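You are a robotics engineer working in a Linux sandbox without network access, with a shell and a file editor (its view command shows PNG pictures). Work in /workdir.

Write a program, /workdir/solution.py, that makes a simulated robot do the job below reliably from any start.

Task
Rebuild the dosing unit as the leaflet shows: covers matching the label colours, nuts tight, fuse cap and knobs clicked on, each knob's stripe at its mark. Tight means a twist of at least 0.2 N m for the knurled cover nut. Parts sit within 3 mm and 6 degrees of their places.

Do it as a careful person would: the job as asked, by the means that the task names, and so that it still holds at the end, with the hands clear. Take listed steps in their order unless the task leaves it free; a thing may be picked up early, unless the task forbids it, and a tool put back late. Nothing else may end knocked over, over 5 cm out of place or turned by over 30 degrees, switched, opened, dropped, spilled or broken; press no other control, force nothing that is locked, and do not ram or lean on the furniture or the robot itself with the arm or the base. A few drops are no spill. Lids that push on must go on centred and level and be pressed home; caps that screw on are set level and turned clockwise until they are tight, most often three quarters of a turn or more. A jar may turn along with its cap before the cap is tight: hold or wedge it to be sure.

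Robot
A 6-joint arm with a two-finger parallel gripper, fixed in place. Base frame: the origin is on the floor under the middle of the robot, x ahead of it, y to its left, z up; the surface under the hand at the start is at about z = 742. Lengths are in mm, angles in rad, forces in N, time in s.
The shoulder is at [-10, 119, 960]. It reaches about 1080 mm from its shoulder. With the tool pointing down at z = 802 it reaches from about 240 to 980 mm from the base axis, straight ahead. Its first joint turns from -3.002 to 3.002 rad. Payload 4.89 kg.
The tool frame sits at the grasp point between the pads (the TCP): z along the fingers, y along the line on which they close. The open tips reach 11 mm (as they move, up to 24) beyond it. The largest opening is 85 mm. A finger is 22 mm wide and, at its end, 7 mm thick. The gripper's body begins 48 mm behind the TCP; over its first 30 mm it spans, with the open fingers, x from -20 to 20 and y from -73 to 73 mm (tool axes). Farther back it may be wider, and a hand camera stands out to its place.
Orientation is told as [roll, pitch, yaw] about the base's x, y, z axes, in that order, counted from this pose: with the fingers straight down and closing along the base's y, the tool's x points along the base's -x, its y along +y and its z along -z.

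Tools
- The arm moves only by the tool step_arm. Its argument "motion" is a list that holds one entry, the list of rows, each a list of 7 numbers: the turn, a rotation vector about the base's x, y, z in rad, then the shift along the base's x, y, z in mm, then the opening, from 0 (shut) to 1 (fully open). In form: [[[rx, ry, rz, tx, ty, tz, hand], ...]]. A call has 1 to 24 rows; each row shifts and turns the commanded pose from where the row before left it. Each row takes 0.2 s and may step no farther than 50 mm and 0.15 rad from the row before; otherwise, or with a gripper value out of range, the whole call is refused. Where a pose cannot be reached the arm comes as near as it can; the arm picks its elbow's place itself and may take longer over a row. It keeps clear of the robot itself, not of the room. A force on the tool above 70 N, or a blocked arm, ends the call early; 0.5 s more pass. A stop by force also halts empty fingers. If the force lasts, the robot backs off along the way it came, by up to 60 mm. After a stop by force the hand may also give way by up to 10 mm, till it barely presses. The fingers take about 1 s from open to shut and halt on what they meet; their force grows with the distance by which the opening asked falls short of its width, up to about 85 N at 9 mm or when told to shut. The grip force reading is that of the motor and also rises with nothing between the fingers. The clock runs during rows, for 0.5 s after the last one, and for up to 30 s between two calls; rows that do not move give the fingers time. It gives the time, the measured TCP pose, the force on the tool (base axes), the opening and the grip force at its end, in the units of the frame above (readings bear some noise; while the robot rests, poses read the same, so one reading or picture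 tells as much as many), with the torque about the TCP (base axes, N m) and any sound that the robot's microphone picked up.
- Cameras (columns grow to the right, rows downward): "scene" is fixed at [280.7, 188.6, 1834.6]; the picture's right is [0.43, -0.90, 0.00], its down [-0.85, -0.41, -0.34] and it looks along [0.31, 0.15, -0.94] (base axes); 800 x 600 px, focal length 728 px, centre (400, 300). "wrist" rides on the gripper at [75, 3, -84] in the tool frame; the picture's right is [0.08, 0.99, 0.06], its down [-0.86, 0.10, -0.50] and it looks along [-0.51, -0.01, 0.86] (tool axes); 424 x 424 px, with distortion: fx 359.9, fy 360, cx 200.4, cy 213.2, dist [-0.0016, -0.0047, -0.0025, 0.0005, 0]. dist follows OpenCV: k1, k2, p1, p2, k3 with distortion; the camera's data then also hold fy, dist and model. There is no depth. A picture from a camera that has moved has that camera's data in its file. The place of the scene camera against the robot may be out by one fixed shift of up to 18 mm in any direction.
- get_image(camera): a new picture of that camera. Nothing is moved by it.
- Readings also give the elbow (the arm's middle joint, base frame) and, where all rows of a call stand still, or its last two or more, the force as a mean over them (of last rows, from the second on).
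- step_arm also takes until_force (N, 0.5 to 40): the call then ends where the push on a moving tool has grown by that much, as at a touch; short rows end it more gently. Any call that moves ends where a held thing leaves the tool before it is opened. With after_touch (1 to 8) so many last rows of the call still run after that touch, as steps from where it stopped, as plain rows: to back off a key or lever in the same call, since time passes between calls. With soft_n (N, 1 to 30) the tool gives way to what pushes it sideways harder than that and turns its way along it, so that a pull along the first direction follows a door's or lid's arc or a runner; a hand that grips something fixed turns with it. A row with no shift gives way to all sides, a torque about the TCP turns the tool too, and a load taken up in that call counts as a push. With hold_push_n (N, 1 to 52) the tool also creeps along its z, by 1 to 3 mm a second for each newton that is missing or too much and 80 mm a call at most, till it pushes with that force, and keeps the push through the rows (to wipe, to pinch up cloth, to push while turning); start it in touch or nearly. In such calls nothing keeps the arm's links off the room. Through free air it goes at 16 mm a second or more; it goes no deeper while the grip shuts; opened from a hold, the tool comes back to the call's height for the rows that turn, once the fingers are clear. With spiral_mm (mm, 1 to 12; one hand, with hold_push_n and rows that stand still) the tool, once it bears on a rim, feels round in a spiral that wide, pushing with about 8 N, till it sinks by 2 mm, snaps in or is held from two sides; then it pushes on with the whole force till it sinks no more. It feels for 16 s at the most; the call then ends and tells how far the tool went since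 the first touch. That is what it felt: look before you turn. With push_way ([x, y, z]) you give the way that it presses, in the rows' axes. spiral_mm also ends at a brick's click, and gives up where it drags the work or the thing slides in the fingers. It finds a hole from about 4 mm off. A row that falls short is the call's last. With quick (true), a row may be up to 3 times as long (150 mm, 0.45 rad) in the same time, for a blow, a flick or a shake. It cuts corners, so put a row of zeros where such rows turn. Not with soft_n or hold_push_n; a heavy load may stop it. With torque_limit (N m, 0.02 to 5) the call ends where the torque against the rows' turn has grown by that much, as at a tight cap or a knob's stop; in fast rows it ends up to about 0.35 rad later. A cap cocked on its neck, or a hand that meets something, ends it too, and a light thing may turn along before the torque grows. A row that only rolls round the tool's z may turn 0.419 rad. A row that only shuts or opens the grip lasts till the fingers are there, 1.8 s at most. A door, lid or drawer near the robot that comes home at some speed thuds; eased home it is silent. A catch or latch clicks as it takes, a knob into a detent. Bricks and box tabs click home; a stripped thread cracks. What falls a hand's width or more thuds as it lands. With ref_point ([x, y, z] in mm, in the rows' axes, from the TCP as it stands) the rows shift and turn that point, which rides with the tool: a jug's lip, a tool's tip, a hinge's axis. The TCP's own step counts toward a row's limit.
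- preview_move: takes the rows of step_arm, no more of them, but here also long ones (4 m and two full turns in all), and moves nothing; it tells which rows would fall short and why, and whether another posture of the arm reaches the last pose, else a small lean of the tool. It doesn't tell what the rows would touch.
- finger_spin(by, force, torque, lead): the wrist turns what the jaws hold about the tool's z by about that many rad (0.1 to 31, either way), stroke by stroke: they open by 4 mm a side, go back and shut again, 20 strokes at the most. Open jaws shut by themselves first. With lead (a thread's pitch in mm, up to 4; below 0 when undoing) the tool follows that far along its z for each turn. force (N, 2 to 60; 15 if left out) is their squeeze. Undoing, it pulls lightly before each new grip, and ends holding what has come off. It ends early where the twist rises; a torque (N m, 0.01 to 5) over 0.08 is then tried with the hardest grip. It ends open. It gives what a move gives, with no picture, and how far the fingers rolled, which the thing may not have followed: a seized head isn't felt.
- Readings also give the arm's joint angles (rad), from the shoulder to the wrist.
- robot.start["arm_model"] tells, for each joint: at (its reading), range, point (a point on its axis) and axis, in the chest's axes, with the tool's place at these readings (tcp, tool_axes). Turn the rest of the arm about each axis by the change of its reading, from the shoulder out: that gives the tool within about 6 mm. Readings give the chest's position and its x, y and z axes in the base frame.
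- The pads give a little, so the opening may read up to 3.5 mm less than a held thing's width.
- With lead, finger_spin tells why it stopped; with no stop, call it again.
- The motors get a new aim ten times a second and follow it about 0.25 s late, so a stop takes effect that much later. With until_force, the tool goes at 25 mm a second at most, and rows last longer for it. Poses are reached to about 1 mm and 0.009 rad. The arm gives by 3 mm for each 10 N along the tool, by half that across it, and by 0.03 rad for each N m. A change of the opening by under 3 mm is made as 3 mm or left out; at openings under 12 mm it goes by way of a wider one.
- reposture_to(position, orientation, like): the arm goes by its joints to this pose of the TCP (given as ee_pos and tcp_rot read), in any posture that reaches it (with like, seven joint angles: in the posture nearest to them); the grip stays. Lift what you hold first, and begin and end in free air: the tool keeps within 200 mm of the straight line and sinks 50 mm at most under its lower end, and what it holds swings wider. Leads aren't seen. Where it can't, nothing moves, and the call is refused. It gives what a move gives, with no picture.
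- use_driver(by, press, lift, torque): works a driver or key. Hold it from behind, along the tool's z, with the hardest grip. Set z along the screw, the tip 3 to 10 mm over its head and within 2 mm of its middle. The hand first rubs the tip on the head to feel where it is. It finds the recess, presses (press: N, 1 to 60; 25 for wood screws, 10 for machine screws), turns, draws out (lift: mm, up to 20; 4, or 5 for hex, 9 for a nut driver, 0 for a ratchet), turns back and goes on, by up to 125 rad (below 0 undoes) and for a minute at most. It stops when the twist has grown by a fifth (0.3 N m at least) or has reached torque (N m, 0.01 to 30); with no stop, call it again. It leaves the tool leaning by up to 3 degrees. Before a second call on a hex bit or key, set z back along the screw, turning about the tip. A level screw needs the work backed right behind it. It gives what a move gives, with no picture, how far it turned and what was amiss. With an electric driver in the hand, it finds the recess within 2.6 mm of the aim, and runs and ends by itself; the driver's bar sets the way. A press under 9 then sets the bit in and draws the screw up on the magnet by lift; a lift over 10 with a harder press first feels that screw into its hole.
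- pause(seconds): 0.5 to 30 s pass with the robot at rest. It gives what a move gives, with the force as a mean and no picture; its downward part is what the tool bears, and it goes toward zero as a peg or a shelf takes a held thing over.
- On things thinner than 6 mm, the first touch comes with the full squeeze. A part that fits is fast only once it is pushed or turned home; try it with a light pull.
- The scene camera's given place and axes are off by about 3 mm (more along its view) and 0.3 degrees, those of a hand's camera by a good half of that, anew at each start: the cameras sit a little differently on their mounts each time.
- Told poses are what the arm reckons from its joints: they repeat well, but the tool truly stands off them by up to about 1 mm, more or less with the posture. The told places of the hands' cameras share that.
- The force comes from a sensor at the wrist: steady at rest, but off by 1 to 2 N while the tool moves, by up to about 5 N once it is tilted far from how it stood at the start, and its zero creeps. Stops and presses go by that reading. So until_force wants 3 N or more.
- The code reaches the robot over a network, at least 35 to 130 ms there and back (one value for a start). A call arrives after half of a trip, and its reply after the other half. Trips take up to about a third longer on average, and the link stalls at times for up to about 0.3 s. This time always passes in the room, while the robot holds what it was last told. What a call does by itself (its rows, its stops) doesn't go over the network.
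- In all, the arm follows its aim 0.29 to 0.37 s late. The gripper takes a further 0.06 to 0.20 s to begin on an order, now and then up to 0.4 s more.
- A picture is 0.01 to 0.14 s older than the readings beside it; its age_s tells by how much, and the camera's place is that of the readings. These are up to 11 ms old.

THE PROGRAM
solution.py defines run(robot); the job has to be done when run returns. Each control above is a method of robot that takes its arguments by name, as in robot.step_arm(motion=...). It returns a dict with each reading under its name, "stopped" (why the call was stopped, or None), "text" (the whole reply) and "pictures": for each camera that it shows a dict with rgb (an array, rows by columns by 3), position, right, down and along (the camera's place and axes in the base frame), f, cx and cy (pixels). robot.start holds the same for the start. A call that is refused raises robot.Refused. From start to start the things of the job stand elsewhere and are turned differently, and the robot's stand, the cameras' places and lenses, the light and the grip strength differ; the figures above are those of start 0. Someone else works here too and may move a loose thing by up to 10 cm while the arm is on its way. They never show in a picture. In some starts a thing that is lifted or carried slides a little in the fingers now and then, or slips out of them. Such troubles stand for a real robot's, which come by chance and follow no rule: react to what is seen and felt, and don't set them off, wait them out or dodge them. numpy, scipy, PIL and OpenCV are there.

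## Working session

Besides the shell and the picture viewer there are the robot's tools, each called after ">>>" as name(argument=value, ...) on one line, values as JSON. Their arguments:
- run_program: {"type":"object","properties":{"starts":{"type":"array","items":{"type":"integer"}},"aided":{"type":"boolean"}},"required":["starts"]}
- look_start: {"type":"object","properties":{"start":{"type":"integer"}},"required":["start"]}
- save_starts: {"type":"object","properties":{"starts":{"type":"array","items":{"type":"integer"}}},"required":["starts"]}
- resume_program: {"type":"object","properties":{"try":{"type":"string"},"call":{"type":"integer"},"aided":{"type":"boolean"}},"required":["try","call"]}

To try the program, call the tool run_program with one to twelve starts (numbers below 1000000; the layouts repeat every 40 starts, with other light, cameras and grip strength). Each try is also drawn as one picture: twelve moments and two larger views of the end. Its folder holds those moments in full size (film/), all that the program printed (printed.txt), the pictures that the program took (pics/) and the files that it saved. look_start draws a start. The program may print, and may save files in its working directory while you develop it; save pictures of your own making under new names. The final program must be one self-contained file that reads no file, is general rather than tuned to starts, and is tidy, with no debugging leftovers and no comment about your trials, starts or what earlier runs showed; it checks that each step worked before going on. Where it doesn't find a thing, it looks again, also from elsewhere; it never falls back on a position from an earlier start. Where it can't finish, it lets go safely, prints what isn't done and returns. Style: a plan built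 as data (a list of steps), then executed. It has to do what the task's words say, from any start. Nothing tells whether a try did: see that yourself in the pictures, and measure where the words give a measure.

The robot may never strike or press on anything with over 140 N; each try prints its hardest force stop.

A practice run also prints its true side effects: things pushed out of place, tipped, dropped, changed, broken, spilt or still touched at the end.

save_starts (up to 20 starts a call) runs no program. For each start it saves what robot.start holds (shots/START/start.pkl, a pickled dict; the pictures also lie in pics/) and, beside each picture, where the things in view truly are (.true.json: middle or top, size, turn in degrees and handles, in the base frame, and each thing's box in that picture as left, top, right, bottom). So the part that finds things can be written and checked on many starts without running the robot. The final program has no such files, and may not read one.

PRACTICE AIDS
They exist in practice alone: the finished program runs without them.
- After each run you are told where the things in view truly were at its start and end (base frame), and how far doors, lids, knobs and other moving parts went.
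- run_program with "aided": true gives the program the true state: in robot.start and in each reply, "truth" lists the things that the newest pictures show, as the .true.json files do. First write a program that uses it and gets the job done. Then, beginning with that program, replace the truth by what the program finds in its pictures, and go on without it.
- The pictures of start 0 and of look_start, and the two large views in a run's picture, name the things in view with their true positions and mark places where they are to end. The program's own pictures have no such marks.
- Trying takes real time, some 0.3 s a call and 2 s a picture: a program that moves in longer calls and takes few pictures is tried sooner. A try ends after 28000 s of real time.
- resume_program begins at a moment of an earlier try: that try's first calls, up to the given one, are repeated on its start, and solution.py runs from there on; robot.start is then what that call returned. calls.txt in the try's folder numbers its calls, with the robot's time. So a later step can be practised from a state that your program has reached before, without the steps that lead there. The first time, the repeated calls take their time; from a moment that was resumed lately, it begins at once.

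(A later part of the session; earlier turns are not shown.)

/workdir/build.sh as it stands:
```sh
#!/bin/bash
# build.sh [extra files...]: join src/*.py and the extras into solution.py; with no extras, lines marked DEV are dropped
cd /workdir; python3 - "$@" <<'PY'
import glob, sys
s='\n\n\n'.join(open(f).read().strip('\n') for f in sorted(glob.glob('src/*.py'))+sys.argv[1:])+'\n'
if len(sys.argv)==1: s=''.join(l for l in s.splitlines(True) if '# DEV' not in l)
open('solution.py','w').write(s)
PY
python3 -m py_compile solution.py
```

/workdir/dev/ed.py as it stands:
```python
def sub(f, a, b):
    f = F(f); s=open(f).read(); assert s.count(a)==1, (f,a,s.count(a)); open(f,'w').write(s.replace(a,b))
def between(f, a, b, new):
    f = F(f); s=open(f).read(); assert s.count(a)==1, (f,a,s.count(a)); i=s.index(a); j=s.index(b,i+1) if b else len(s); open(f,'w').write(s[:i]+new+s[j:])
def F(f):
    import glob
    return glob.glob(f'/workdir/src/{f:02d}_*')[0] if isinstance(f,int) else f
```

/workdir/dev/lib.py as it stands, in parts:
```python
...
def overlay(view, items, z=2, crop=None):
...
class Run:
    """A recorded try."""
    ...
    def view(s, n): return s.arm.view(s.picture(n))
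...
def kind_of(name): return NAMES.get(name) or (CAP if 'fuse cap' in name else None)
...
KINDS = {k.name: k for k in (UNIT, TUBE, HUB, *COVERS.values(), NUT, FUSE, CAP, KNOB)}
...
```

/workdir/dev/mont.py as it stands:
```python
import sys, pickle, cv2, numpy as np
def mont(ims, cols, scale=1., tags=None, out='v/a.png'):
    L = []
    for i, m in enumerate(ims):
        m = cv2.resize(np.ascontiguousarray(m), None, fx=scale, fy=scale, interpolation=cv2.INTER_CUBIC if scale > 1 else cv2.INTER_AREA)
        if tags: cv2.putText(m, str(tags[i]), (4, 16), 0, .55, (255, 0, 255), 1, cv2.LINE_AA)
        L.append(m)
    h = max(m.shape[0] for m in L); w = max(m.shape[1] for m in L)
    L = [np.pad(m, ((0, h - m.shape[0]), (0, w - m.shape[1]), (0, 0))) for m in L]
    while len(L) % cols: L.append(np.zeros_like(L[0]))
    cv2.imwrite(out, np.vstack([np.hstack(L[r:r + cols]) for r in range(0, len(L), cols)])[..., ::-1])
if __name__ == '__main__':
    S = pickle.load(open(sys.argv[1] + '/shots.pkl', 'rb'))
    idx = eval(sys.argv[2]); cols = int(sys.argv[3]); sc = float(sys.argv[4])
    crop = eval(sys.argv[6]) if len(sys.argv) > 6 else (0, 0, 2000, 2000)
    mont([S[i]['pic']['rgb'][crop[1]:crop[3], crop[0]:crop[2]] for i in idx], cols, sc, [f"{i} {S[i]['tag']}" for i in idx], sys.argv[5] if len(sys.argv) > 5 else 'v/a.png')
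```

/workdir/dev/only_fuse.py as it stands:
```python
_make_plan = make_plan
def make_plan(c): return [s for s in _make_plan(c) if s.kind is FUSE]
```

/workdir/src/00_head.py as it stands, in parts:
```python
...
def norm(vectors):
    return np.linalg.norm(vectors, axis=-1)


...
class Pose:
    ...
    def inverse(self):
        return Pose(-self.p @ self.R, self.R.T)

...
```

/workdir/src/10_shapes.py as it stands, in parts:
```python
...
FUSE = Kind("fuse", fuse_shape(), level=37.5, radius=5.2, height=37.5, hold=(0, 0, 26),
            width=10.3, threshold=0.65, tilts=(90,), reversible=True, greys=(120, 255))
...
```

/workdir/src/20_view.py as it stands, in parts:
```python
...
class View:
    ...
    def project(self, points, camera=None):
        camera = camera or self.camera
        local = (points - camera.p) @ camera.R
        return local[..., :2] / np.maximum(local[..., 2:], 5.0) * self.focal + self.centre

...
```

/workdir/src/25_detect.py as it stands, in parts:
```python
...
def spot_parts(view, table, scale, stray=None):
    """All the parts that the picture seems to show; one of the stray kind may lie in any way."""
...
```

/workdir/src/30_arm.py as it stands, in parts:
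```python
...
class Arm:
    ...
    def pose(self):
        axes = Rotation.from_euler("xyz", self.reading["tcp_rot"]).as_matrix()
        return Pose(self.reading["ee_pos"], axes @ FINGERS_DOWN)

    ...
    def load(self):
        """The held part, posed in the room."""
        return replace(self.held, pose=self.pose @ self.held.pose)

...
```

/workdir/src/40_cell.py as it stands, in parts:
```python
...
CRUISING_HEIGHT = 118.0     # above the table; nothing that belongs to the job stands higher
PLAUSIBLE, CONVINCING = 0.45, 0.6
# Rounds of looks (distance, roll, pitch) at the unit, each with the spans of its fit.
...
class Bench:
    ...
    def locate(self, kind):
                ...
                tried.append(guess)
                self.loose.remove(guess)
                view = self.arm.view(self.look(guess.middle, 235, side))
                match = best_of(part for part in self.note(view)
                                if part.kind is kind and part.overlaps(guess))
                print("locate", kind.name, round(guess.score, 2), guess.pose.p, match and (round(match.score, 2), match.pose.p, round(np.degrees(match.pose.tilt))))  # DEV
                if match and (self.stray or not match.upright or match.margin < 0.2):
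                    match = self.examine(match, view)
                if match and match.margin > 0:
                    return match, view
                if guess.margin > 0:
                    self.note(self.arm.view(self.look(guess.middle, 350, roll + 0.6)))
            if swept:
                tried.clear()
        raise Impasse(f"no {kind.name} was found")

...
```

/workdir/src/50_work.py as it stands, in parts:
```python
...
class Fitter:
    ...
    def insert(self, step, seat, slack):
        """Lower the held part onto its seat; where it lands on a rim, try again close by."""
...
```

>>> run_program(starts=[2037,277,117], aided=true)

```text
start 2037: the program ran to its end; ended at 397 s after 142 calls; force stops 0; side effects: none; picture: runs/036_start2037/film.png
truly, at the start (base frame, mm): white dosing unit middle [485.0, 348.0, 790.0], turned 164.0 degrees; cream squeeze tube middle [637.0, 700.0, 761.0], turned -15.0 degrees; orange roller hub middle [531.0, 606.0, 763.0], turned 81.0 degrees; red pump cover middle [635.0, 791.0, 761.0], turned 171.0 degrees; cream squeeze tube middle [531.0, 692.0, 761.0], turned 19.0 degrees; orange roller hub middle [428.0, 772.0, 763.0], turned -179.0 degrees; blue pump cover middle [495.0, 783.0, 761.0], turned 92.0 degrees; cream squeeze tube middle [637.0, 114.0, 760.0], turned -28.0 degrees; orange roller hub middle [738.0, 41.0, 763.0], turned -82.0 degrees; yellow pump cover middle [741.0, 127.0, 760.0], turned 114.0 degrees; ceramic fuse middle [239.0, -103.0, 751.0], turned -74.0 degrees; knurled cover nut middle [440.0, 718.0, 757.0], turned -139.0 degrees; knurled cover nut middle [439.0, 675.0, 757.0], turned -131.0 degrees; black speed knob middle [675.0, 56.0, 758.0], turned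 -37.0 degrees; knurled cover nut middle [439.0, 610.0, 757.0], turned 167.0 degrees; knurled cover nut middle [512.0, 71.0, 757.0], turned -178.0 degrees
truly, at the end (base frame, mm): white dosing unit middle [485.0, 348.0, 790.0], turned 164.0 degrees; cream squeeze tube middle [637.0, 700.0, 761.0], turned -15.0 degrees; orange roller hub middle [531.0, 606.0, 763.0], turned 81.0 degrees; red pump cover middle [635.0, 791.0, 761.0], turned 171.0 degrees; cream squeeze tube middle [531.0, 692.0, 761.0], turned 19.0 degrees; orange roller hub middle [428.0, 772.0, 763.0], turned -179.0 degrees; blue pump cover middle [495.0, 783.0, 761.0], turned 92.0 degrees; cream squeeze tube middle [637.0, 114.0, 760.0], turned -28.0 degrees; orange roller hub middle [738.0, 41.0, 763.0], turned -82.0 degrees; yellow pump cover middle [741.0, 127.0, 760.0], turned 114.0 degrees; ceramic fuse middle [456.0, 412.0, 821.0], turned -86.0 degrees; knurled cover nut middle [440.0, 718.0, 757.0], turned -139.0 degrees; knurled cover nut middle [439.0, 675.0, 757.0], turned -131.0 degrees; black speed knob middle [675.0, 56.0, 758.0], turned -37.0 degrees; knurled cover nut middle [439.0, 610.0, 757.0], turned 167.0 degrees; knurled cover nut middle [512.0, 71.0, 757.0], turned -178.0 degrees

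start 277: the program ran to its end; ended at 577 s after 191 calls; force stops 0; side effects: none; picture: runs/036_start277/film.png
truly, at the start (base frame, mm): white dosing unit middle [485.0, 348.0, 790.0], turned 164.0 degrees; cream squeeze tube middle [637.0, 700.0, 761.0], turned -15.0 degrees; orange roller hub middle [531.0, 606.0, 763.0], turned 81.0 degrees; red pump cover middle [635.0, 791.0, 761.0], turned 171.0 degrees; cream squeeze tube middle [531.0, 692.0, 761.0], turned 19.0 degrees; orange roller hub middle [428.0, 772.0, 763.0], turned -179.0 degrees; blue pump cover middle [495.0, 783.0, 761.0], turned 92.0 degrees; cream squeeze tube middle [637.0, 114.0, 760.0], turned -28.0 degrees; orange roller hub middle [738.0, 41.0, 763.0], turned -82.0 degrees; yellow pump cover middle [741.0, 127.0, 760.0], turned 114.0 degrees; ceramic fuse middle [238.0, -113.0, 751.0], turned 100.0 degrees; knurled cover nut middle [440.0, 718.0, 757.0], turned -139.0 degrees; knurled cover nut middle [439.0, 675.0, 757.0], turned -131.0 degrees; black speed knob middle [675.0, 56.0, 758.0], turned -37.0 degrees; knurled cover nut middle [439.0, 610.0, 757.0], turned 167.0 degrees; knurled cover nut middle [512.0, 71.0, 757.0], turned -178.0 degrees
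truly, at the end (base frame, mm): white dosing unit middle [485.0, 348.0, 790.0], turned 164.0 degrees; cream squeeze tube middle [637.0, 700.0, 761.0], turned -15.0 degrees; orange roller hub middle [531.0, 606.0, 763.0], turned 81.0 degrees; red pump cover middle [635.0, 791.0, 761.0], turned 171.0 degrees; cream squeeze tube middle [531.0, 692.0, 761.0], turned 19.0 degrees; orange roller hub middle [428.0, 772.0, 763.0], turned -179.0 degrees; blue pump cover middle [495.0, 783.0, 761.0], turned 92.0 degrees; cream squeeze tube middle [637.0, 114.0, 760.0], turned -28.0 degrees; orange roller hub middle [738.0, 41.0, 763.0], turned -82.0 degrees; yellow pump cover middle [741.0, 127.0, 760.0], turned 114.0 degrees; ceramic fuse middle [238.0, -113.0, 751.0], turned 100.0 degrees; knurled cover nut middle [440.0, 718.0, 757.0], turned -139.0 degrees; knurled cover nut middle [439.0, 675.0, 757.0], turned -131.0 degrees; black speed knob middle [675.0, 56.0, 758.0], turned -37.0 degrees; knurled cover nut middle [439.0, 610.0, 757.0], turned 167.0 degrees; knurled cover nut middle [512.0, 71.0, 757.0], turned -178.0 degrees

start 117: the program ran to its end; ended at 354 s after 130 calls; force stops 0; side effects: none; picture: runs/036_start117/film.png
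truly, at the start (base frame, mm): white dosing unit middle [485.0, 348.0, 790.0], turned 164.0 degrees; cream squeeze tube middle [637.0, 700.0, 761.0], turned -15.0 degrees; orange roller hub middle [531.0, 606.0, 763.0], turned 81.0 degrees; red pump cover middle [635.0, 791.0, 761.0], turned 171.0 degrees; cream squeeze tube middle [531.0, 692.0, 761.0], turned 19.0 degrees; orange roller hub middle [428.0, 772.0, 763.0], turned -179.0 degrees; blue pump cover middle [495.0, 783.0, 761.0], turned 92.0 degrees; cream squeeze tube middle [637.0, 114.0, 760.0], turned -28.0 degrees; orange roller hub middle [738.0, 41.0, 763.0], turned -82.0 degrees; yellow pump cover middle [741.0, 127.0, 760.0], turned 114.0 degrees; ceramic fuse middle [382.0, -119.0, 751.0], turned -97.0 degrees; knurled cover nut middle [440.0, 718.0, 757.0], turned -139.0 degrees; knurled cover nut middle [439.0, 675.0, 757.0], turned -131.0 degrees; black speed knob middle [675.0, 56.0, 758.0], turned -37.0 degrees; knurled cover nut middle [439.0, 610.0, 757.0], turned 167.0 degrees; knurled cover nut middle [512.0, 71.0, 757.0], turned -178.0 degrees
truly, at the end (base frame, mm): white dosing unit middle [485.0, 348.0, 790.0], turned 164.0 degrees; cream squeeze tube middle [637.0, 700.0, 761.0], turned -15.0 degrees; orange roller hub middle [531.0, 606.0, 763.0], turned 81.0 degrees; red pump cover middle [635.0, 791.0, 761.0], turned 171.0 degrees; cream squeeze tube middle [531.0, 692.0, 761.0], turned 19.0 degrees; orange roller hub middle [428.0, 772.0, 763.0], turned -179.0 degrees; blue pump cover middle [495.0, 783.0, 761.0], turned 92.0 degrees; cream squeeze tube middle [637.0, 114.0, 760.0], turned -28.0 degrees; orange roller hub middle [738.0, 41.0, 763.0], turned -82.0 degrees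; yellow pump cover middle [741.0, 127.0, 760.0], turned 114.0 degrees; ceramic fuse middle [457.0, 412.0, 821.0], turned -29.0 degrees; knurled cover nut middle [440.0, 718.0, 757.0], turned -139.0 degrees; knurled cover nut middle [439.0, 675.0, 757.0], turned -131.0 degrees; black speed knob middle [675.0, 56.0, 758.0], turned -37.0 degrees; knurled cover nut middle [439.0, 610.0, 757.0], turned 167.0 degrees; knurled cover nut middle [512.0, 71.0, 757.0], turned -178.0 degrees
```

```bash
cd /workdir && ./build.sh && for d in runs/035*; do echo $d; grep -E "^grasp|examined|set down|SETBACK|FAILED|ALL DONE|LOST|top at|^real" $d/printed.txt | cut -c1-160; done
```

```text
runs/035*grep: runs/035*/printed.txt: No such file or directory
```

```bash
cd /workdir && for d in runs/036*; do echo $d; grep -E "^grasp|^locate|examined|set down|SETBACK|FAILED|ALL DONE|LOST|top at|^real" $d/printed.txt | cut -c1-160; done; python3 - <<'E'
import sys; sys.path.insert(0,'dev')
from lib import *
r=Run('runs/036_start277'); P=np.array([238,-113,751.]); ims=[];tags=[]
for n in r.pics:
    v=r.view(n); px=v.project(P)
    if (px>0).all() and (px<424).all() and v.camera.inverse()(P)[2]>0:
        found=[p for p in spot_parts(v,r.table,r.scale,FUSE) if norm(p.middle-P)<30]
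        print(n,px.round(),round(norm(v.camera.p-P)),[(p.kind.name,round(p.score,2),round(np.degrees(p.pose.tilt))) for p in found]); ims.append(overlay(v,found,1)); tags.append(n)
mont(ims[:6],3,1,tags)
E
```

```text
runs/036_start117
locate fuse 0.62 [ 399.88 -120.65  745.71] (0.91, array([ 363.7 , -116.  ,  750.59]), 90)
examined 5 0.91 [ 363.84 -116.16  750.59] 90
locate fuse 0.91 [ 363.84 -116.16  750.59] (0.92, array([ 363.6 , -117.  ,  750.59]), 90)
examined 4 0.8 [ 363.86 -116.33  750.59] 90
grasp 34.7 lean 0.35 cost -4.1 gaps [50.0, 45.5]
set down at [ 0.58 -0.47  0.  ]
locate fuse 1.0 [624.15 518.06 750.59] (0.7, array([626.63, 521.41, 750.59]), 90)
examined 4 0.85 [656.49 501.34 750.59] 90
locate fuse 0.9 [625.6  520.2  750.59] (0.88, array([624.96, 518.69, 750.59]), 90)
examined 5 0.8 [656.41 501.44 750.59] 90
grasp 48.0 lean 0.54 cost -42.6 gaps [50.0, -3.7]
set down at [0.97 0.21 1.58]
locate fuse 1.0 [570.   510.   745.23] (0.85, array([570.68, 510.76, 745.71]), 0)
grasp 36.0 lean 0.0 cost 0.0 gaps [50.0, 39.9]
top at 0.5 
ALL DONE
real 385 cpu 90
runs/036_start2037
locate fuse 0.56 [509.63 644.93 749.76] None
locate fuse 0.46 [642.42 654.23 749.76] None
locate fuse 0.54 [173.35 197.68 745.76] None
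locate fuse 0.48 [172.51 229.85 745.76] None
locate fuse 0.54 [253.23 -87.42 745.76] None
locate fuse 0.84 [ 220.36 -106.44  750.64] (0.92, array([ 219.87, -106.3 ,  750.64]), 90)
examined 6 0.76 [ 220.3  -107.43  750.64] 90
locate fuse 0.76 [ 220.3  -107.43  750.64] (0.92, array([ 220.07, -106.18,  750.64]), 90)
examined 6 0.75 [ 220.61 -107.29  750.64] 90
grasp -22.1 lean 1.05 cost 6.5 gaps [50.0, -4.1]
set down at [-0.01  0.04 -0.2 ]
locate fuse 1.0 [635.85 492.74 750.64] (0.94, array([633.23, 520.5 , 750.64]), 90)
examined 3 0.86 [651.98 490.2  750.64] 90
locate fuse 0.94 [632.52 521.27 750.64] (0.94, array([633.37, 520.72, 750.64]), 90)
examined 2 0.86 [651.95 490.27 750.64] 90
grasp 68.0 lean 0.54 cost -42.6 gaps [50.0, 2.3]
set down at [ 0.37 -0.3   1.9 ]
locate fuse 1.0 [570.   510.   745.29] (0.78, array([569.94, 509.47, 745.76]), 0)
examined 6 0.79 [569.91 509.72 745.76] 0
grasp 36.0 lean 0.0 cost 0.0 gaps [50.0, 40.7]
top at 0.1 
ALL DONE
real 442 cpu 104
runs/036_start277
locate fuse 0.57 [182.58  -4.76 745.85] None
locate fuse 0.51 [127.04 248.97 745.85] None
locate fuse 0.54 [519.3  572.71 745.85] None
locate fuse 0.46 [ 77.85 -59.7  745.85] None
locate fuse 0.49 [144.39 103.84 745.85] None
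locate fuse 0.94 [ 219.62 -116.01  750.73] (0.45, array([ 248.78, -112.2 ,  745.85]), 0)
examined 3 0.56 [ 220.53 -116.26  750.73] 90
locate fuse 0.59 [135.6  275.7  745.85] None
locate fuse 0.55 [355.12  27.6  745.85] None
locate fuse 0.53 [636.23  60.8  749.85] None
locate fuse 0.53 [ -5.75 -37.82 745.85] None
locate fuse 0.54 [598.85 657.55 749.85] None
locate fuse 0.49 [356.74  72.86 745.85] None
locate fuse 0.48 [266.14 -99.52 745.85] None
locate fuse 0.55 [ 260.85 -103.15  745.85] (0.61, array([ 262.  , -103.96,  745.85]), 0)
examined 1 0.47 [ 257.67 -108.39  748.3 ] 8
locate fuse 0.47 [ 257.67 -108.39  748.3 ] None
locate fuse 0.49 [ 258.1  -121.2   745.85] None
FAILED no fuse was found
real 642 cpu 213
36 [76. 75.] 364 [('hub', 0.37, 0), ('knob', 0.24, 0), ('knob', 0.11, 0), ('knob', 0.16, 0), ('fuse', 0.61, 90)]
52 [ 80. 260.] 288 [('knob', 0.33, 0), ('knob', 0.37, 0), ('knob', 0.33, 0), ('fuse', 0.12, 90), ('fuse', 0.48, 90)]
59 [362. 267.] 392 [('nut', 0.49, 0), ('knob', 0.38, 0), ('knob', 0.39, 0), ('fuse', 0.28, 90), ('fuse', 0.94, 90)]
63 [236. 155.] 286 [('knob', 0.4, 0), ('knob', 0.3, 0), ('knob', 0.3, 0), ('knob', 0.43, 0), ('fuse', 0.51, 90), ('fuse', 0.32, 90)]
65 [248. 166.] 290 [('fuse cap', 0.53, 0), ('knob', 0.32, 0), ('knob', 0.28, 0), ('knob', 0.38, 0), ('fuse', 0.43, 90)]
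68 [211. 175.] 327 [('knob', 0.44, 0), ('knob', 0.35, 0), ('knob', 0.32, 0), ('knob', 0.33, 0), ('fuse', 0.33, 90)]
71 [233. 179.] 352 [('knob', 0.32, 0), ('knob', 0.44, 0), ('knob', 0.41, 0), ('fuse', 0.85, 90), ('fuse', 0.31, 90)]
111 [340. 319.] 331 [('hub', 0.34, 0), ('nut', 0.44, 0), ('fuse cap', 0.16, 0), ('knob', 0.25, 0)]
152 [ 86. 200.] 369 [('knob', 0.34, 0), ('knob', 0.37, 0), ('knob', 0.31, 0)]
172 [  2. 275.] 374 [('knob', 0.22, 0)]
174 [186. 185.] 277 [('hub', 0.28, 0), ('knob', 0.31, 0), ('fuse', 0.35, 90)]
176 [208. 186.] 273 [('hub', 0.31, 0), ('fuse cap', 0.18, 0), ('knob', 0.28, 0), ('knob', 0.16, 0), ('knob', 0.32, 0), ('fuse', 0.47, 90), ('fuse', 0.17, 90), ('fuse', 0.39, 90)]
179 [262. 155.] 280 [('knob', 0.37, 0), ('knob', 0.34, 0), ('fuse', 0.37, 90)]
182 [210. 196.] 304 [('knob', 0.37, 0), ('knob', 0.38, 0), ('fuse', 0.44, 90)]
185 [259. 160.] 281 [('knob', 0.33, 0), ('knob', 0.27, 0), ('knob', 0.28, 0), ('knob', 0.43, 0), ('fuse', 0.38, 90)]
188 [199. 156.] 283 [('knob', 0.33, 0), ('knob', 0.3, 0), ('fuse', 0.11, 90), ('fuse', 0.36, 90), ('fuse', 0.23, 90)]
```

View /workdir/v/a.png

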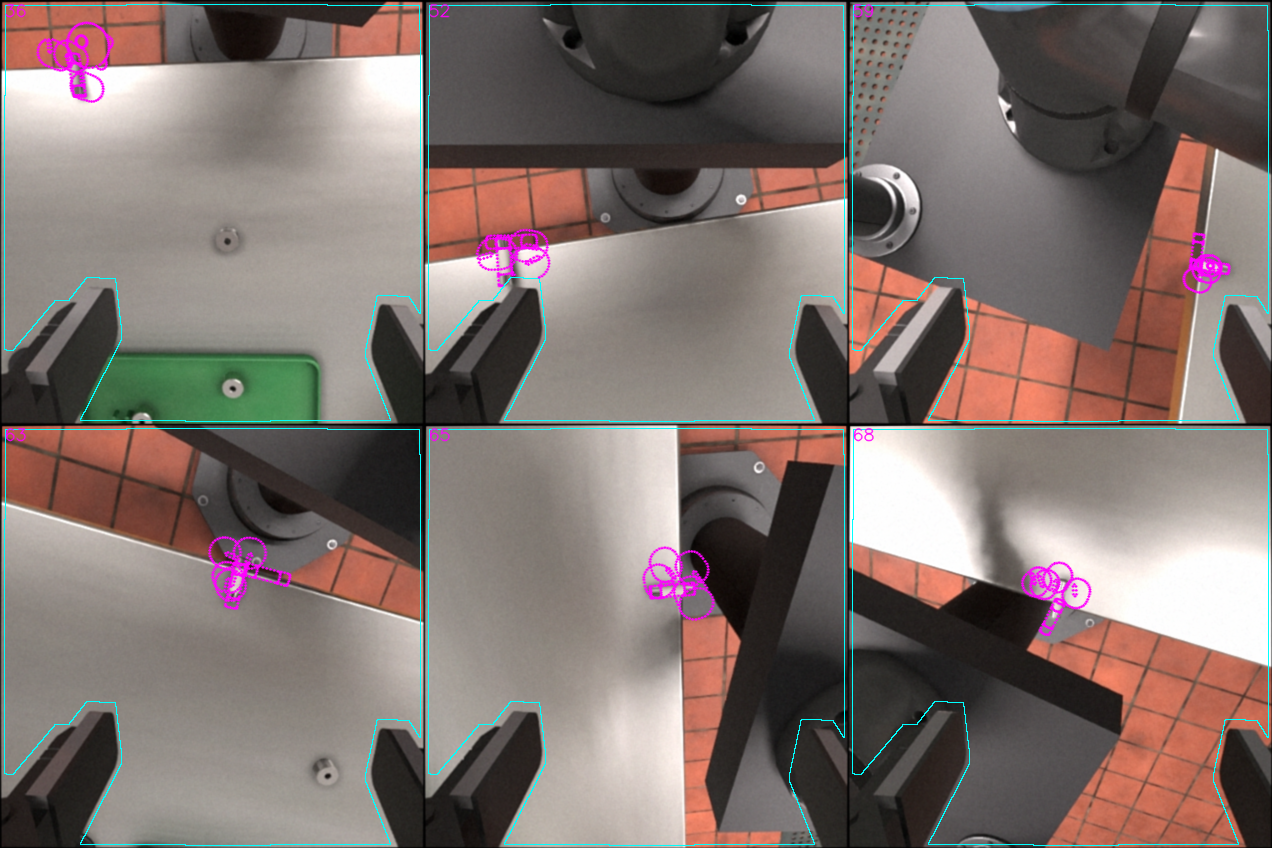

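```bash
cd /workdir && cat src/25_detect.py; grep -n "def judge\|def score\|def fit" src/20_view.py; sed -n '/^def likeness/,$p' src/20_view.py | head -5; sed -n 186,200p src/10_shapes.py; grep -n "^def \|^class " src/20_view.py
```

```text
# ------------------------------------------------------------------------ telling things apart

def greenness(rgb):
    return (rgb[..., 1] - np.maximum(rgb[..., 0], 0.9 * rgb[..., 2])) / (rgb[..., 1] + 10)


def large_patches(mask):
    """The (column, row) places of each of the mask's larger patches."""
    labels, _ = ndimage.label(mask)
    sizes = np.bincount(labels[mask], minlength=1)
    return [np.argwhere(labels == index)[:, ::-1]
            for index in np.flatnonzero(sizes > sizes.max() / 5)]


def hue_and_saturation(rgb):
    hsv = cv2.cvtColor(np.float32(np.maximum(rgb, 0) + 20)[None], cv2.COLOR_RGB2HSV)[0]
    return hsv[:, 0], hsv[:, 1]


def may_be(rgb, paints):
    """Whether each colour can show that paint, allowing for a camera's colour cast."""
    hue, saturation = hue_and_saturation(rgb)
    own_hue, own_saturation = hue_and_saturation(PAINT_COLOURS[paints])
    return np.where(own_saturation > 0.4,
                    (saturation > 0.3) & (abs(wrap(hue - own_hue, 360)) < 19),
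                    (saturation < 0.4) & (greenness(rgb) < 0.25))


def beside_edges(view, thing):
    """The thing's outline, with the colours just inside and just outside of it."""
    outline = trace(view, thing)
    if len(outline.share) < 8:
        return None
    places = view.project(thing.at(outline.points(thing.shape)))
    return outline, *sample(view.rgb, np.stack([places + k * outline.normals for k in (-2, 3)]))


def on_tray(view, thing):
    sides = beside_edges(view, replace(thing, ground="unknown"))
    return bool(sides) and np.mean(greenness(sides[2][sides[0].outer == 0]) > 0.2) > 0.5


def colour_score(view, thing):
    """Share of the outline along which the thing has the tint that it should have."""
    sides = beside_edges(view, thing)
    if not sides:
        return 0.0
    outline, inside, _ = sides
    any_tint = ("chrome", "face", "hole", "steel")[:4 - thing.upright]
    weights = outline.lengths * ~np.isin(outline.inner, list(map(PAINT_NAMES.index, any_tint)))
    return 1 - weights @ ~may_be(inside, outline.inner) / (weights.sum() + 1e-6)


def in_view(view, thing):
    return view.shows(thing.at(thing.shape.points)).mean()


def plainness(view, thing):
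    """Share of the thing's silhouette that has a plain floor around it."""
    outline = trace(view, replace(thing, ground="unknown"))
    rim = outline.outer == 0
    if rim.sum() < 8:
        return 0.0
    places = view.project(thing.at(outline.points(thing.shape)))[rim]
    band = places[:, None] + outline.normals[rim, None] * np.arange(5, 11)[:, None]
    return np.average(sample(view.slope, band).max(1) < 12, weights=outline.lengths[rim] + 1e-9)


def patch_score(view, thing):
    """How far the patch that the thing covers is unlike all around it, and of the right grey."""
    covered = np.zeros_like(view.free)
    fill_hull(covered, view.project(thing.corners), 1)
    ring = abs(cv2.distanceTransform(1 - covered, cv2.DIST_L2, 3) - 6.5) < 1.5
    inside, around = view.rgb[cv2.erode(covered, None) > 0], view.rgb[ring][::2]
    if not (len(inside) and len(around)):
        return 0.0
    inside = inside[::len(inside) // 300 + 1]
    contrast = np.minimum(norm(inside[:, None] - around).min(1), 20).mean()
    grey = np.percentile(inside.min(1) * may_be(inside, [PAINT_NAMES.index("grey")]), 75)
    mismatch = abs(grey - np.clip(grey, *thing.kind.greys))
    return min(0.4 + 0.06 * contrast, 1.1) * max(1 - mismatch / 40, 0.5)


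def rated(view, thing):
    """The match with its score weighted by what the colours and the surroundings say."""
    trust = min(colour_score(view, thing) / 0.75, 1) * min(0.5 + 0.7 * plainness(view, thing), 1)
    if not thing.upright:
        trust *= patch_score(view, thing)
    return replace(thing, score=thing.score * trust)


def resting(kind, point, scale, tilt=0):
    """The part at rest on a level floor, with its axis tilted by so many degrees."""
    if not tilt:
        return Thing(kind, Pose(point), scale)
    spin = yawed(np.pi / 4 if kind is HUB else 0)
    part = Thing(kind, Pose(R=turn([np.radians(tilt), 0, 0]) @ spin), scale)
    return part.moved(point - part.foot)


def odd_spots(view, count=12):
    """The pixels around which the colour differs most from that of the wider surroundings."""
    floor = cv2.medianBlur(np.uint8(np.clip(view.rgb, 0, 255)), 71)
    difference = cv2.erode(np.float32(norm(view.rgb - floor) * view.free), np.ones((5, 5)))
    oddness = cv2.GaussianBlur(np.minimum(difference, 60), (0, 0), 7)
    peaks = np.argwhere((oddness == ndimage.maximum_filter(oddness, 41)) & (oddness > 5))
    return peaks[np.argsort(-oddness[tuple(peaks.T)])[:count], ::-1]


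def matches(view, kind, tilt, table, scale):
    """Places on the table or in a tray at which the picture's edges suit such a part."""
    floor = table + TRAY_FLOOR / 2
    pattern = resting(kind, view.cast(view.centre + [0, 20], floor), scale, tilt)
    cell, step = (2.0, 8) if kind.radius > 30 else (1.0, 15)
    yaws = all_turns(1 + kind.reversible if tilt % 180 else kind.fold, step)
    if tilt and kind is not FUSE:
        # The outline of a bulky toppled part changes too much to be slid over the whole picture.
        shifts = view.cast(odd_spots(view), pattern.middle[2]) - pattern.middle
        found = [match for shift, some in product(shifts, np.array_split(yaws, 4))
                 for match in search(view, pattern.moved(shift), kind.radius, cell, some)]
    else:
        found = search(view, pattern, 0.65 * norm(view.camera.p - pattern.foot), cell, yaws, 12)
        found = [match for match in found if match.score > 0.4]
    for match in found:
        tray = on_tray(view, match)
        level = match.middle[2] + TRAY_FLOOR * (0.5 if tray else -0.5)
        match = match.moved(view.cast(view.project(match.middle), level) - match.middle)
        match.ground = "tray" if tray else "unknown"
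        if kind in COVERS.values():
            match = max((replace(match, kind=cover, shape=None) for cover in COVERS.values()),
                        key=lambda cover: colour_score(view, cover))
        if colour_score(view, match) > 0.3 and in_view(view, match) > 0.7:
            yield match


def spot_parts(view, table, scale, stray=None):
    """All the parts that the picture seems to show; one of the stray kind may lie in any way."""
    ways = [(kind, 0) for kind in (TUBE, HUB, COVERS["red"], NUT, FUSE, CAP, KNOB)]
    ways += [(kind, tilt) for kind in {FUSE, stray or FUSE} for tilt in kind.tilts]
    for kind, tilt in ways:
        for match in matches(view, kind, tilt, table, scale):
            best = fit([view], match)[0]
            may_lean = match.kind is stray and kind.radius > 15
            for axes in (ON_FLOOR, ANY_POSE, ANY_POSE)[:1 + 2 * may_lean]:
                if best.score < 0.65:
                    match = fit([view], match, axes, WIDE)[0]
                    best = best_of([best, match])
            yield rated(view, best)


def likeliest_pose(views, guesses):
    """Fit each guess to all the views, and return the one with the most confirmed outline."""
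    def support(part, doubt):
        return (part.score - doubt) * sum(trace(view, part).lengths.sum() for view in views)

    guesses += [guess.moved(yaw=np.pi) for guess in guesses if not guess.upright]
    fits = [(fit(views, guess, axes, WIDE)[0], doubt)
            for guess in guesses for axes, doubt in ((ON_FLOOR, 0.3), (ANY_POSE, 0.38))]
    part = max(fits, key=lambda pair: support(*pair))[0]
    return best_of(rated(view, part) for view in views)


def with_rollers_found(views, hub):
    """The upright hub, turned so that its rollers lie on edges, however faint."""
    def support(view, turned):
        outline = trace(view, turned)
        places = view.project(turned.at(outline.points(turned.shape)))
        offsets, strengths = find_edges(view, outline, places, 2)
        weights = outline.lengths * (outline.inner == PAINT_NAMES.index("white"))
        hits = np.minimum(strengths / 6, 1) * np.exp(-0.5 * offsets ** 2)
        return weights @ hits / (weights.sum() + 10)

    hubs = [hub.moved(yaw=yaw - np.pi / 4) for yaw in all_turns(HUB.fold, 2)]
    merits = [sum(support(view, turned) for view in views) for turned in hubs]
    return hubs[np.argmax(ndimage.gaussian_filter1d(merits, 1, mode="wrap"))]


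def with_stripe_found(view, knob):
    """The upright knob, turned as the sides of its stripe alone tell."""
    stripe = replace(knob, shape=Shape(KNOB.shape.solids[-1:]), ground="dark")
    stripe = fit([view], stripe, freedom((2, 2, 0), (0, 0, 0.2)), (3, 2, 1.5))[0]
    return knob.moved(yaw=stripe.pose.yaw - knob.pose.yaw) if stripe.score > 0.7 else knob
176:def fit(views, thing, axes=ON_FLOOR, spans=(4, 3, 2, 1.5)):

    @property
    def margin(self):
        """Above zero, the match is believed. A toppled part shows fewer clear edges."""
        return self.score - (self.kind.threshold if self.upright or self.kind is FUSE else 0.48)

    @property
    def middle(self):
        return self.at([0, 0, self.kind.level if self.upright else self.kind.height / 2])

    @property
    def foot(self):
        return at_height(self.middle, self.corners[:, 2].min())

    def moved(self, shift=(0, 0, 0), yaw=0.0):
3:def tip_reach(width):
8:def hand_boxes(width):
20:def camera_pose(picture):
25:def sample(image, pixels, mode=cv2.INTER_LINEAR):
33:def fill_hull(image, pixels, value):
38:class View:
92:class Outline:
106:def trace(view, thing):
139:def find_edges(view, outline, places, span):
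159:def freedom(shift=(0, 0, 0), spin=(0, 0, 0), scale=0.0, mount=0.0, frame=np.eye(3)):
170:def adjusted(thing, step):
176:def fit(views, thing, axes=ON_FLOOR, spans=(4, 3, 2, 1.5)):
219:def edge_field(view, grid):
230:def search(view, thing, reach, cell, yaws=(0.0,), count=1):
265:def best_of(things):
269:def all_turns(fold, step):
```

```bash
cd /workdir && python3 - <<'E'
import glob,re,pickle,numpy as np,sys
sys.path.insert(0,'dev')
from lib import KINDS, kind_of
n=0
for f in sorted(glob.glob('runs/*/printed.txt')):
    L=[l for l in open(f) if l.startswith(('locate','examined'))]
    for a,b in zip(L,L[1:]):
        m=re.match(r'locate (.*?) ([\d.]+) \[([^]]*)\]',a); e=re.match(r'examined \d+ ([\d.]+) \[([^]]*)\] (\d+)',b)
        if not(m and e): continue
        n+=1; k=KINDS[m[1]]; g=float(m[2]); s=float(e[1]); p=np.array(m[3].split(),float); q=np.array(e[2].split(),float)
        th=k.threshold if int(e[3])<40 or k.name=='fuse' else .48
        if s<th<(g+s)/2:
            log=pickle.load(open(f.replace('printed.txt','log.pkl'),'rb'))['log']
            d=min([np.linalg.norm(np.subtract(t['centre'],q)[:2]) for x in log for t in x['reply'].get('truth') or [] if kind_of(t['name']) is k],default=-1)
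            print(f[5:-12],k.name,g,s,e[3],'moved',np.linalg.norm(p-q).round(1),'to truth',round(d))
print(n)
E
```

```text
020_start1018 nut 0.57 0.45 90 moved 3.1 to truth 40
020_start1019 nut 0.64 0.41 90 moved 17.0 to truth 22
020_start1019 nut 0.64 0.41 90 moved 13.5 to truth 16
020_start1019 nut 0.68 0.47 90 moved 2.2 to truth 65
020_start1019 nut 0.69 0.34 90 moved 10.1 to truth 154
020_start1019 nut 0.63 0.37 90 moved 26.6 to truth 26
020_start1019 nut 0.68 0.28 90 moved 11.6 to truth 178
020_start1019 nut 0.64 0.38 90 moved 18.5 to truth 32
020_start1019 nut 0.63 0.37 90 moved 10.2 to truth 187
020_start1019 nut 0.68 0.46 90 moved 10.4 to truth 67
020_start1019 nut 0.64 0.42 90 moved 14.6 to truth 186
020_start1019 nut 0.65 0.41 90 moved 15.4 to truth 198
020_start1019 nut 0.62 0.38 90 moved 20.4 to truth 25
020_start1019 nut 0.66 0.44 90 moved 17.2 to truth 87
020_start1019 nut 0.62 0.44 90 moved 12.5 to truth 75
020_start1019 nut 0.61 0.38 90 moved 11.3 to truth 45
020_start1019 nut 0.61 0.39 90 moved 10.5 to truth 75
020_start1019 nut 0.63 0.38 90 moved 4.7 to truth 35
020_start1019 nut 0.67 0.42 90 moved 16.8 to truth 17
020_start1019 nut 0.69 0.41 90 moved 2.5 to truth 28
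020_start1019 nut 0.62 0.37 90 moved 12.5 to truth 66
020_start1019 nut 0.64 0.47 90 moved 18.2 to truth 74
020_start1019 nut 0.62 0.39 90 moved 15.7 to truth 74
020_start1019 nut 0.64 0.4 90 moved 14.8 to truth 74
020_start1019 nut 0.66 0.44 90 moved 19.0 to truth 73
020_start1019 nut 0.64 0.36 90 moved 12.5 to truth 74
020_start1019 nut 0.6 0.39 90 moved 5.5 to truth 33
020_start1019 nut 0.63 0.43 90 moved 23.5 to truth 16
020_start1019 nut 0.7 0.41 90 moved 5.7 to truth 27
020_start1019 nut 0.64 0.46 90 moved 10.6 to truth 38
020_start1019 nut 0.65 0.38 90 moved 11.2 to truth 27
020_start1019 nut 0.7 0.38 87 moved 13.3 to truth 152
020_start1019 nut 0.58 0.39 90 moved 15.9 to truth 189
020_start1019 nut 0.69 0.38 88 moved 14.6 to truth 296
020_start1019 nut 0.63 0.45 90 moved 10.0 to truth 16
020_start1019 nut 0.67 0.41 90 moved 8.0 to truth 219
020_start1019 nut 0.68 0.47 90 moved 2.1 to truth 65
020_start1019 nut 0.63 0.39 90 moved 15.5 to truth 22
020_start1019 nut 0.69 0.45 96 moved 6.2 to truth 36
020_start1019 nut 0.7 0.38 90 moved 3.4 to truth 35
020_start1020 nut 0.59 0.41 90 moved 23.6 to truth 50
020_start1020 nut 0.66 0.39 90 moved 20.3 to truth 34
020_start1020 nut 0.62 0.37 90 moved 21.5 to truth 38
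020_start1020 nut 0.61 0.39 90 moved 20.1 to truth 34
020_start1020 nut 0.6 0.4 90 moved 21.5 to truth 50
020_start1020 nut 0.61 0.39 90 moved 17.2 to truth 32
020_start1020 nut 0.63 0.38 90 moved 15.9 to truth 44
020_start1020 nut 0.64 0.38 90 moved 5.8 to truth 49
020_start1020 nut 0.64 0.37 90 moved 11.8 to truth 30
020_start1020 nut 0.62 0.4 90 moved 22.0 to truth 34
020_start1020 nut 0.61 0.39 90 moved 15.5 to truth 32
020_start1020 nut 0.62 0.42 90 moved 19.2 to truth 33
020_start1020 nut 0.63 0.36 90 moved 17.9 to truth 45
020_start1020 nut 0.58 0.39 90 moved 21.9 to truth 82
020_start1020 nut 0.61 0.37 90 moved 6.0 to truth 38
020_start1020 nut 0.66 0.43 90 moved 13.5 to truth 34
020_start1020 nut 0.6 0.41 90 moved 15.7 to truth 115
020_start1020 nut 0.7 0.36 90 moved 7.6 to truth 129
020_start1020 nut 0.74 0.32 90 moved 16.5 to truth 119
020_start1020 nut 0.66 0.46 90 moved 8.7 to truth 145
020_start1020 nut 0.66 0.33 90 moved 5.8 to truth 114
020_start1020 nut 0.66 0.34 90 moved 9.4 to truth 124
020_start1020 nut 0.6 0.37 90 moved 8.2 to truth 69
020_start1020 nut 0.58 0.42 90 moved 18.7 to truth 60
020_start1020 nut 0.61 0.42 90 moved 9.7 to truth 224
020_start1020 nut 0.77 0.22 90 moved 16.7 to truth 51
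020_start1020 nut 0.66 0.33 90 moved 9.4 to truth 110
020_start1020 nut 0.74 0.45 90 moved 17.0 to truth 84
020_start1020 nut 0.63 0.43 90 moved 6.0 to truth 385
020_start1020 nut 0.63 0.46 111 moved 3.4 to truth 19
020_start1020 nut 0.69 0.34 90 moved 4.8 to truth 40
020_start1021 nut 1.0 0.41 90 moved 19.8 to truth 34
020_start1021 nut 0.63 0.34 90 moved 12.9 to truth 309
020_start1021 nut 0.65 0.35 90 moved 9.0 to truth 375
020_start1021 nut 0.64 0.39 90 moved 15.6 to truth 376
020_start1021 nut 0.68 0.45 90 moved 9.6 to truth 427
020_start1021 nut 0.69 0.36 90 moved 15.9 to truth 360
020_start1021 nut 0.61 0.42 90 moved 11.3 to truth 220
020_start1021 nut 0.6 0.4 90 moved 14.4 to truth 158
020_start1021 nut 0.72 0.45 84 moved 18.8 to truth 312
020_start1021 nut 0.64 0.45 90 moved 14.8 to truth 306
020_start1021 nut 0.65 0.34 90 moved 8.3 to truth 312
022_start1027 nut 0.6 0.45 90 moved 15.4 to truth 167
022_start1027 nut 0.6 0.44 90 moved 1.5 to truth 199
022_start1027 nut 0.65 0.47 90 moved 12.1 to truth 309
022_start1027 nut 0.66 0.45 90 moved 12.9 to truth 220
022_start1027 nut 0.68 0.45 90 moved 2.4 to truth 211
022_start1027 nut 0.64 0.46 90 moved 4.0 to truth 199
022_start1027 nut 0.59 0.43 90 moved 17.5 to truth 138
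022_start1027 nut 0.62 0.42 90 moved 15.1 to truth 151
022_start1027 nut 0.65 0.41 90 moved 13.7 to truth 160
022_start1027 nut 0.62 0.42 90 moved 17.8 to truth 54
022_start1027 nut 0.73 0.39 90 moved 2.4 to truth 330
022_start1027 nut 0.65 0.38 90 moved 11.5 to truth 328
022_start1027 nut 0.63 0.37 90 moved 12.1 to truth 155
022_start1027 nut 0.65 0.41 90 moved 8.2 to truth 63
022_start1027 nut 0.65 0.41 90 moved 5.6 to truth 162
022_start1027 nut 0.63 0.41 90 moved 5.9 to truth 159
022_start1027 nut 0.68 0.41 90 moved 17.5 to truth 57
022_start1027 nut 0.6 0.4 90 moved 14.8 to truth 151
022_start1027 nut 0.69 0.39 90 moved 13.8 to truth 328
022_start1027 nut 0.65 0.44 90 moved 5.6 to truth 160
022_start1027 nut 0.63 0.38 90 moved 11.0 to truth 66
022_start1027 nut 0.66 0.4 90 moved 15.1 to truth 297
022_start1027 nut 0.72 0.35 90 moved 14.8 to truth 323
022_start1027 nut 0.62 0.41 90 moved 15.6 to truth 154
022_start1027 nut 0.66 0.39 90 moved 17.4 to truth 60
022_start1027 nut 0.64 0.42 90 moved 17.3 to truth 154
022_start1027 nut 0.64 0.39 90 moved 15.7 to truth 57
022_start1027 nut 0.62 0.38 90 moved 18.1 to truth 70
022_start1027 nut 0.6 0.37 90 moved 13.3 to truth 155
022_start1027 nut 0.62 0.44 79 moved 10.0 to truth 151
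022_start1027 nut 0.63 0.42 103 moved 3.3 to truth 249
022_start1027 nut 0.59 0.39 90 moved 5.4 to truth 295
022_start1027 nut 0.61 0.37 90 moved 15.4 to truth 264
022_start1027 nut 0.67 0.36 90 moved 12.9 to truth 155
022_start1027 nut 0.61 0.38 90 moved 10.1 to truth 193
022_start1027 nut 0.69 0.32 111 moved 4.1 to truth 294
022_start1027 nut 0.73 0.41 90 moved 9.6 to truth 331
022_start1027 nut 0.56 0.41 90 moved 17.3 to truth 154
022_start1027 nut 0.59 0.41 90 moved 21.6 to truth 190
022_start1027 nut 0.58 0.4 90 moved 4.9 to truth 127
022_start1027 nut 0.56 0.4 90 moved 13.0 to truth 158
022_start1027 nut 0.74 0.34 90 moved 5.4 to truth 367
022_start1027 nut 0.71 0.36 90 moved 17.6 to truth 260
022_start1027 nut 0.57 0.46 84 moved 17.9 to truth 137
022_start1027 nut 0.66 0.36 90 moved 19.5 to truth 382
022_start1027 nut 0.66 0.43 90 moved 29.3 to truth 282
022_start1027 nut 0.67 0.42 90 moved 3.8 to truth 295
022_start1027 nut 0.68 0.42 90 moved 11.2 to truth 310
022_start1027 nut 0.61 0.41 90 moved 14.0 to truth 159
022_start1027 nut 0.67 0.39 90 moved 16.2 to truth 58
022_start1027 nut 0.61 0.44 90 moved 18.7 to truth 156
022_start1027 nut 0.66 0.43 90 moved 5.6 to truth 330
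022_start1027 nut 0.65 0.43 90 moved 6.2 to truth 157
022_start1027 nut 0.62 0.37 90 moved 20.2 to truth 154
022_start1027 nut 0.63 0.46 90 moved 5.0 to truth 290
022_start1027 nut 0.59 0.38 90 moved 19.2 to truth 160
022_start1027 nut 0.65 0.37 94 moved 10.4 to truth 257
022_start1027 nut 0.55 0.44 90 moved 6.2 to truth 306
022_start1027 nut 0.66 0.31 90 moved 4.8 to truth 233
022_start1027 nut 0.73 0.24 90 moved 14.5 to truth 293
022_start1027 nut 0.62 0.42 90 moved 12.6 to truth 158
022_start1027 nut 0.68 0.36 90 moved 15.9 to truth 228
022_start1027 nut 0.66 0.39 90 moved 9.7 to truth 294
022_start1027 nut 0.68 0.37 90 moved 4.8 to truth 365
022_start1027 nut 0.74 0.47 90 moved 20.2 to truth 288
022_start1027 nut 0.7 0.39 90 moved 17.1 to truth 328
022_start1027 nut 0.59 0.43 90 moved 15.7 to truth 154
022_start1027 nut 0.62 0.37 90 moved 6.8 to truth 157
022_start1027 nut 0.63 0.4 90 moved 13.6 to truth 155
022_start1027 nut 0.63 0.46 90 moved 16.1 to truth 88
022_start1027 nut 0.66 0.38 90 moved 10.2 to truth 156
022_start1027 nut 0.7 0.43 90 moved 16.8 to truth 210
022_start1027 nut 0.69 0.43 90 moved 6.1 to truth 205
022_start1027 nut 0.69 0.31 90 moved 2.0 to truth 331
022_start1027 nut 0.68 0.35 90 moved 9.7 to truth 190
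022_start1027 nut 0.59 0.39 90 moved 14.9 to truth 221
022_start1027 nut 0.66 0.43 90 moved 15.6 to truth 232
022_start1027 nut 0.61 0.39 90 moved 15.3 to truth 121
022_start1027 nut 0.68 0.42 91 moved 14.2 to truth 315
022_start1027 nut 0.64 0.44 90 moved 13.8 to truth 298
022_start1027 nut 0.72 0.43 90 moved 11.8 to truth 211
022_start1027 nut 0.7 0.38 90 moved 13.9 to truth 198
022_start1027 nut 0.66 0.39 90 moved 14.8 to truth 217
022_start1027 nut 0.6 0.46 90 moved 10.1 to truth 328
022_start1027 nut 0.52 0.47 98 moved 15.1 to truth 267
022_start1027 nut 0.63 0.34 90 moved 17.1 to truth 192
022_start1027 nut 0.69 0.36 90 moved 15.6 to truth 319
022_start1027 nut 0.56 0.4 90 moved 7.4 to truth 226
022_start1027 nut 0.74 0.44 71 moved 12.1 to truth 281
022_start1027 nut 0.68 0.29 90 moved 14.9 to truth 283
022_start1027 nut 0.73 0.31 90 moved 17.8 to truth 282
022_start1027 nut 0.69 0.39 90 moved 17.4 to truth 293
022_start1027 nut 0.68 0.46 90 moved 9.1 to truth 297
022_start1027 nut 0.57 0.4 90 moved 2.3 to truth 231
022_start1027 nut 0.8 0.47 9 moved 6.7 to truth 251
022_start1027 nut 0.67 0.38 90 moved 7.0 to truth 298
022_start1027 nut 0.62 0.4 90 moved 1.1 to truth 77
022_start1027 nut 0.64 0.41 90 moved 0.4 to truth 69
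022_start1027 nut 0.67 0.37 90 moved 14.6 to truth 303
022_start1027 nut 0.59 0.4 90 moved 4.0 to truth 308
022_start1027 nut 0.75 0.33 90 moved 24.8 to truth 284
022_start1027 nut 0.66 0.42 85 moved 9.4 to truth 263
022_start1027 nut 0.65 0.35 90 moved 1.7 to truth 295
022_start1027 nut 0.62 0.36 90 moved 6.1 to truth 154
022_start1027 nut 0.67 0.41 90 moved 18.6 to truth 64
022_start1027 nut 0.61 0.39 90 moved 19.6 to truth 154
022_start1027 nut 0.66 0.35 101 moved 9.2 to truth 292
022_start1027 nut 0.71 0.45 90 moved 7.5 to truth 219
022_start1027 nut 0.64 0.41 90 moved 4.6 to truth 158
022_start1027 nut 0.67 0.39 90 moved 9.8 to truth 228
022_start1027 nut 0.67 0.4 90 moved 10.6 to truth 332
022_start1027 nut 0.72 0.42 90 moved 4.0 to truth 285
022_start1027 nut 0.68 0.3 113 moved 8.5 to truth 292
022_start1027 nut 0.76 0.32 113 moved 5.7 to truth 293
022_start1027 nut 0.78 0.33 90 moved 6.7 to truth 202
022_start1027 nut 0.67 0.45 94 moved 9.0 to truth 229
022_start1027 nut 0.68 0.3 90 moved 5.7 to truth 296
022_start1027 nut 0.67 0.47 77 moved 14.0 to truth 310
022_start1027 nut 0.65 0.37 90 moved 7.0 to truth 205
022_start1027 nut 0.66 0.36 90 moved 14.6 to truth 223
022_start1027 nut 0.67 0.39 90 moved 18.0 to truth 187
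022_start1027 nut 0.66 0.36 102 moved 12.0 to truth 293
022_start1027 nut 0.65 0.36 105 moved 13.3 to truth 292
022_start1027 nut 0.65 0.4 90 moved 13.6 to truth 292
022_start1027 nut 0.6 0.41 90 moved 10.5 to truth 283
022_start1027 nut 0.61 0.39 90 moved 4.1 to truth 227
022_start1027 nut 0.69 0.42 90 moved 6.0 to truth 334
022_start1027 nut 0.56 0.41 90 moved 15.2 to truth 154
022_start1027 nut 0.73 0.34 90 moved 6.8 to truth 202
022_start1027 nut 0.67 0.3 90 moved 4.9 to truth 294
022_start1027 nut 0.64 0.45 90 moved 21.0 to truth 244
022_start1027 nut 0.56 0.41 90 moved 16.9 to truth 152
022_start1027 nut 0.73 0.46 90 moved 11.1 to truth 285
022_start1027 nut 0.61 0.37 90 moved 13.1 to truth 240
022_start1027 nut 0.67 0.32 90 moved 13.7 to truth 235
022_start1027 nut 0.61 0.37 85 moved 3.5 to truth 265
022_start1027 nut 0.7 0.43 66 moved 16.5 to truth 278
022_start1027 nut 0.75 0.41 110 moved 5.0 to truth 290
022_start1027 nut 0.66 0.37 90 moved 7.2 to truth 244
022_start1027 nut 0.71 0.43 90 moved 12.7 to truth 197
022_start1027 nut 0.7 0.39 90 moved 15.1 to truth 227
022_start1027 nut 0.69 0.36 90 moved 15.4 to truth 192
022_start1027 nut 0.71 0.3 90 moved 15.7 to truth 319
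022_start1027 nut 0.59 0.41 90 moved 19.6 to truth 153
022_start1027 nut 0.66 0.42 90 moved 22.4 to truth 161
022_start1027 nut 0.62 0.41 116 moved 11.6 to truth 291
022_start1027 nut 0.64 0.39 90 moved 15.8 to truth 199
022_start1027 nut 0.7 0.33 90 moved 10.9 to truth 295
022_start1027 nut 0.64 0.4 90 moved 13.2 to truth 282
022_start1027 nut 0.69 0.43 90 moved 15.3 to truth 214
022_start1027 nut 0.66 0.4 90 moved 19.5 to truth 154
022_start1027 nut 0.66 0.35 90 moved 13.4 to truth 226
022_start1027 nut 0.62 0.41 90 moved 15.4 to truth 246
022_start1027 nut 0.61 0.41 90 moved 12.9 to truth 158
022_start1027 nut 0.55 0.42 90 moved 16.3 to truth 153
022_start1027 nut 0.59 0.46 90 moved 15.8 to truth 223
022_start1027 nut 0.7 0.47 90 moved 6.4 to truth 206
022_start1027 nut 0.63 0.38 90 moved 14.8 to truth 222
022_start1027 nut 0.78 0.45 90 moved 12.3 to truth 207
022_start1027 nut 0.57 0.44 90 moved 18.5 to truth 153
022_start1027 nut 0.58 0.39 90 moved 16.9 to truth 153
022_start1027 nut 0.7 0.35 90 moved 10.1 to truth 201
022_start1027 nut 0.62 0.41 110 moved 8.0 to truth 289
022_start1027 nut 0.54 0.46 90 moved 15.4 to truth 207
022_start1030 nut 0.62 0.43 90 moved 16.2 to truth 227
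022_start1030 nut 0.63 0.34 90 moved 10.6 to truth 65
022_start1030 nut 0.64 0.35 90 moved 19.4 to truth 286
022_start1030 nut 0.68 0.33 90 moved 0.5 to truth 282
022_start1030 nut 0.61 0.46 102 moved 7.7 to truth 291
022_start1030 nut 0.64 0.44 90 moved 3.2 to truth 316
036_start277 fuse 0.94 0.56 90 moved 0.9 to truth 18
741
```

```bash
cd /workdir/dev && python3 - <<'E'
from ed import *
sub(40,'PLAUSIBLE, CONVINCING = 0.45, 0.6','PLAUSIBLE, CONVINCING, UNMISTAKABLE = 0.45, 0.6, 0.85')
sub(40,'''                if match and match.margin > 0:
                    return match, view''','''                if match and guess.score > UNMISTAKABLE and norm(match.middle - guess.middle) < 3:
                    match.score = max(match.score, guess.score)
                if match and match.margin > 0:
                    return match, view''')
E
cd .. && ./build.sh dev/wrap.py dev/only_fuse.py
```

```text
(no output)
```

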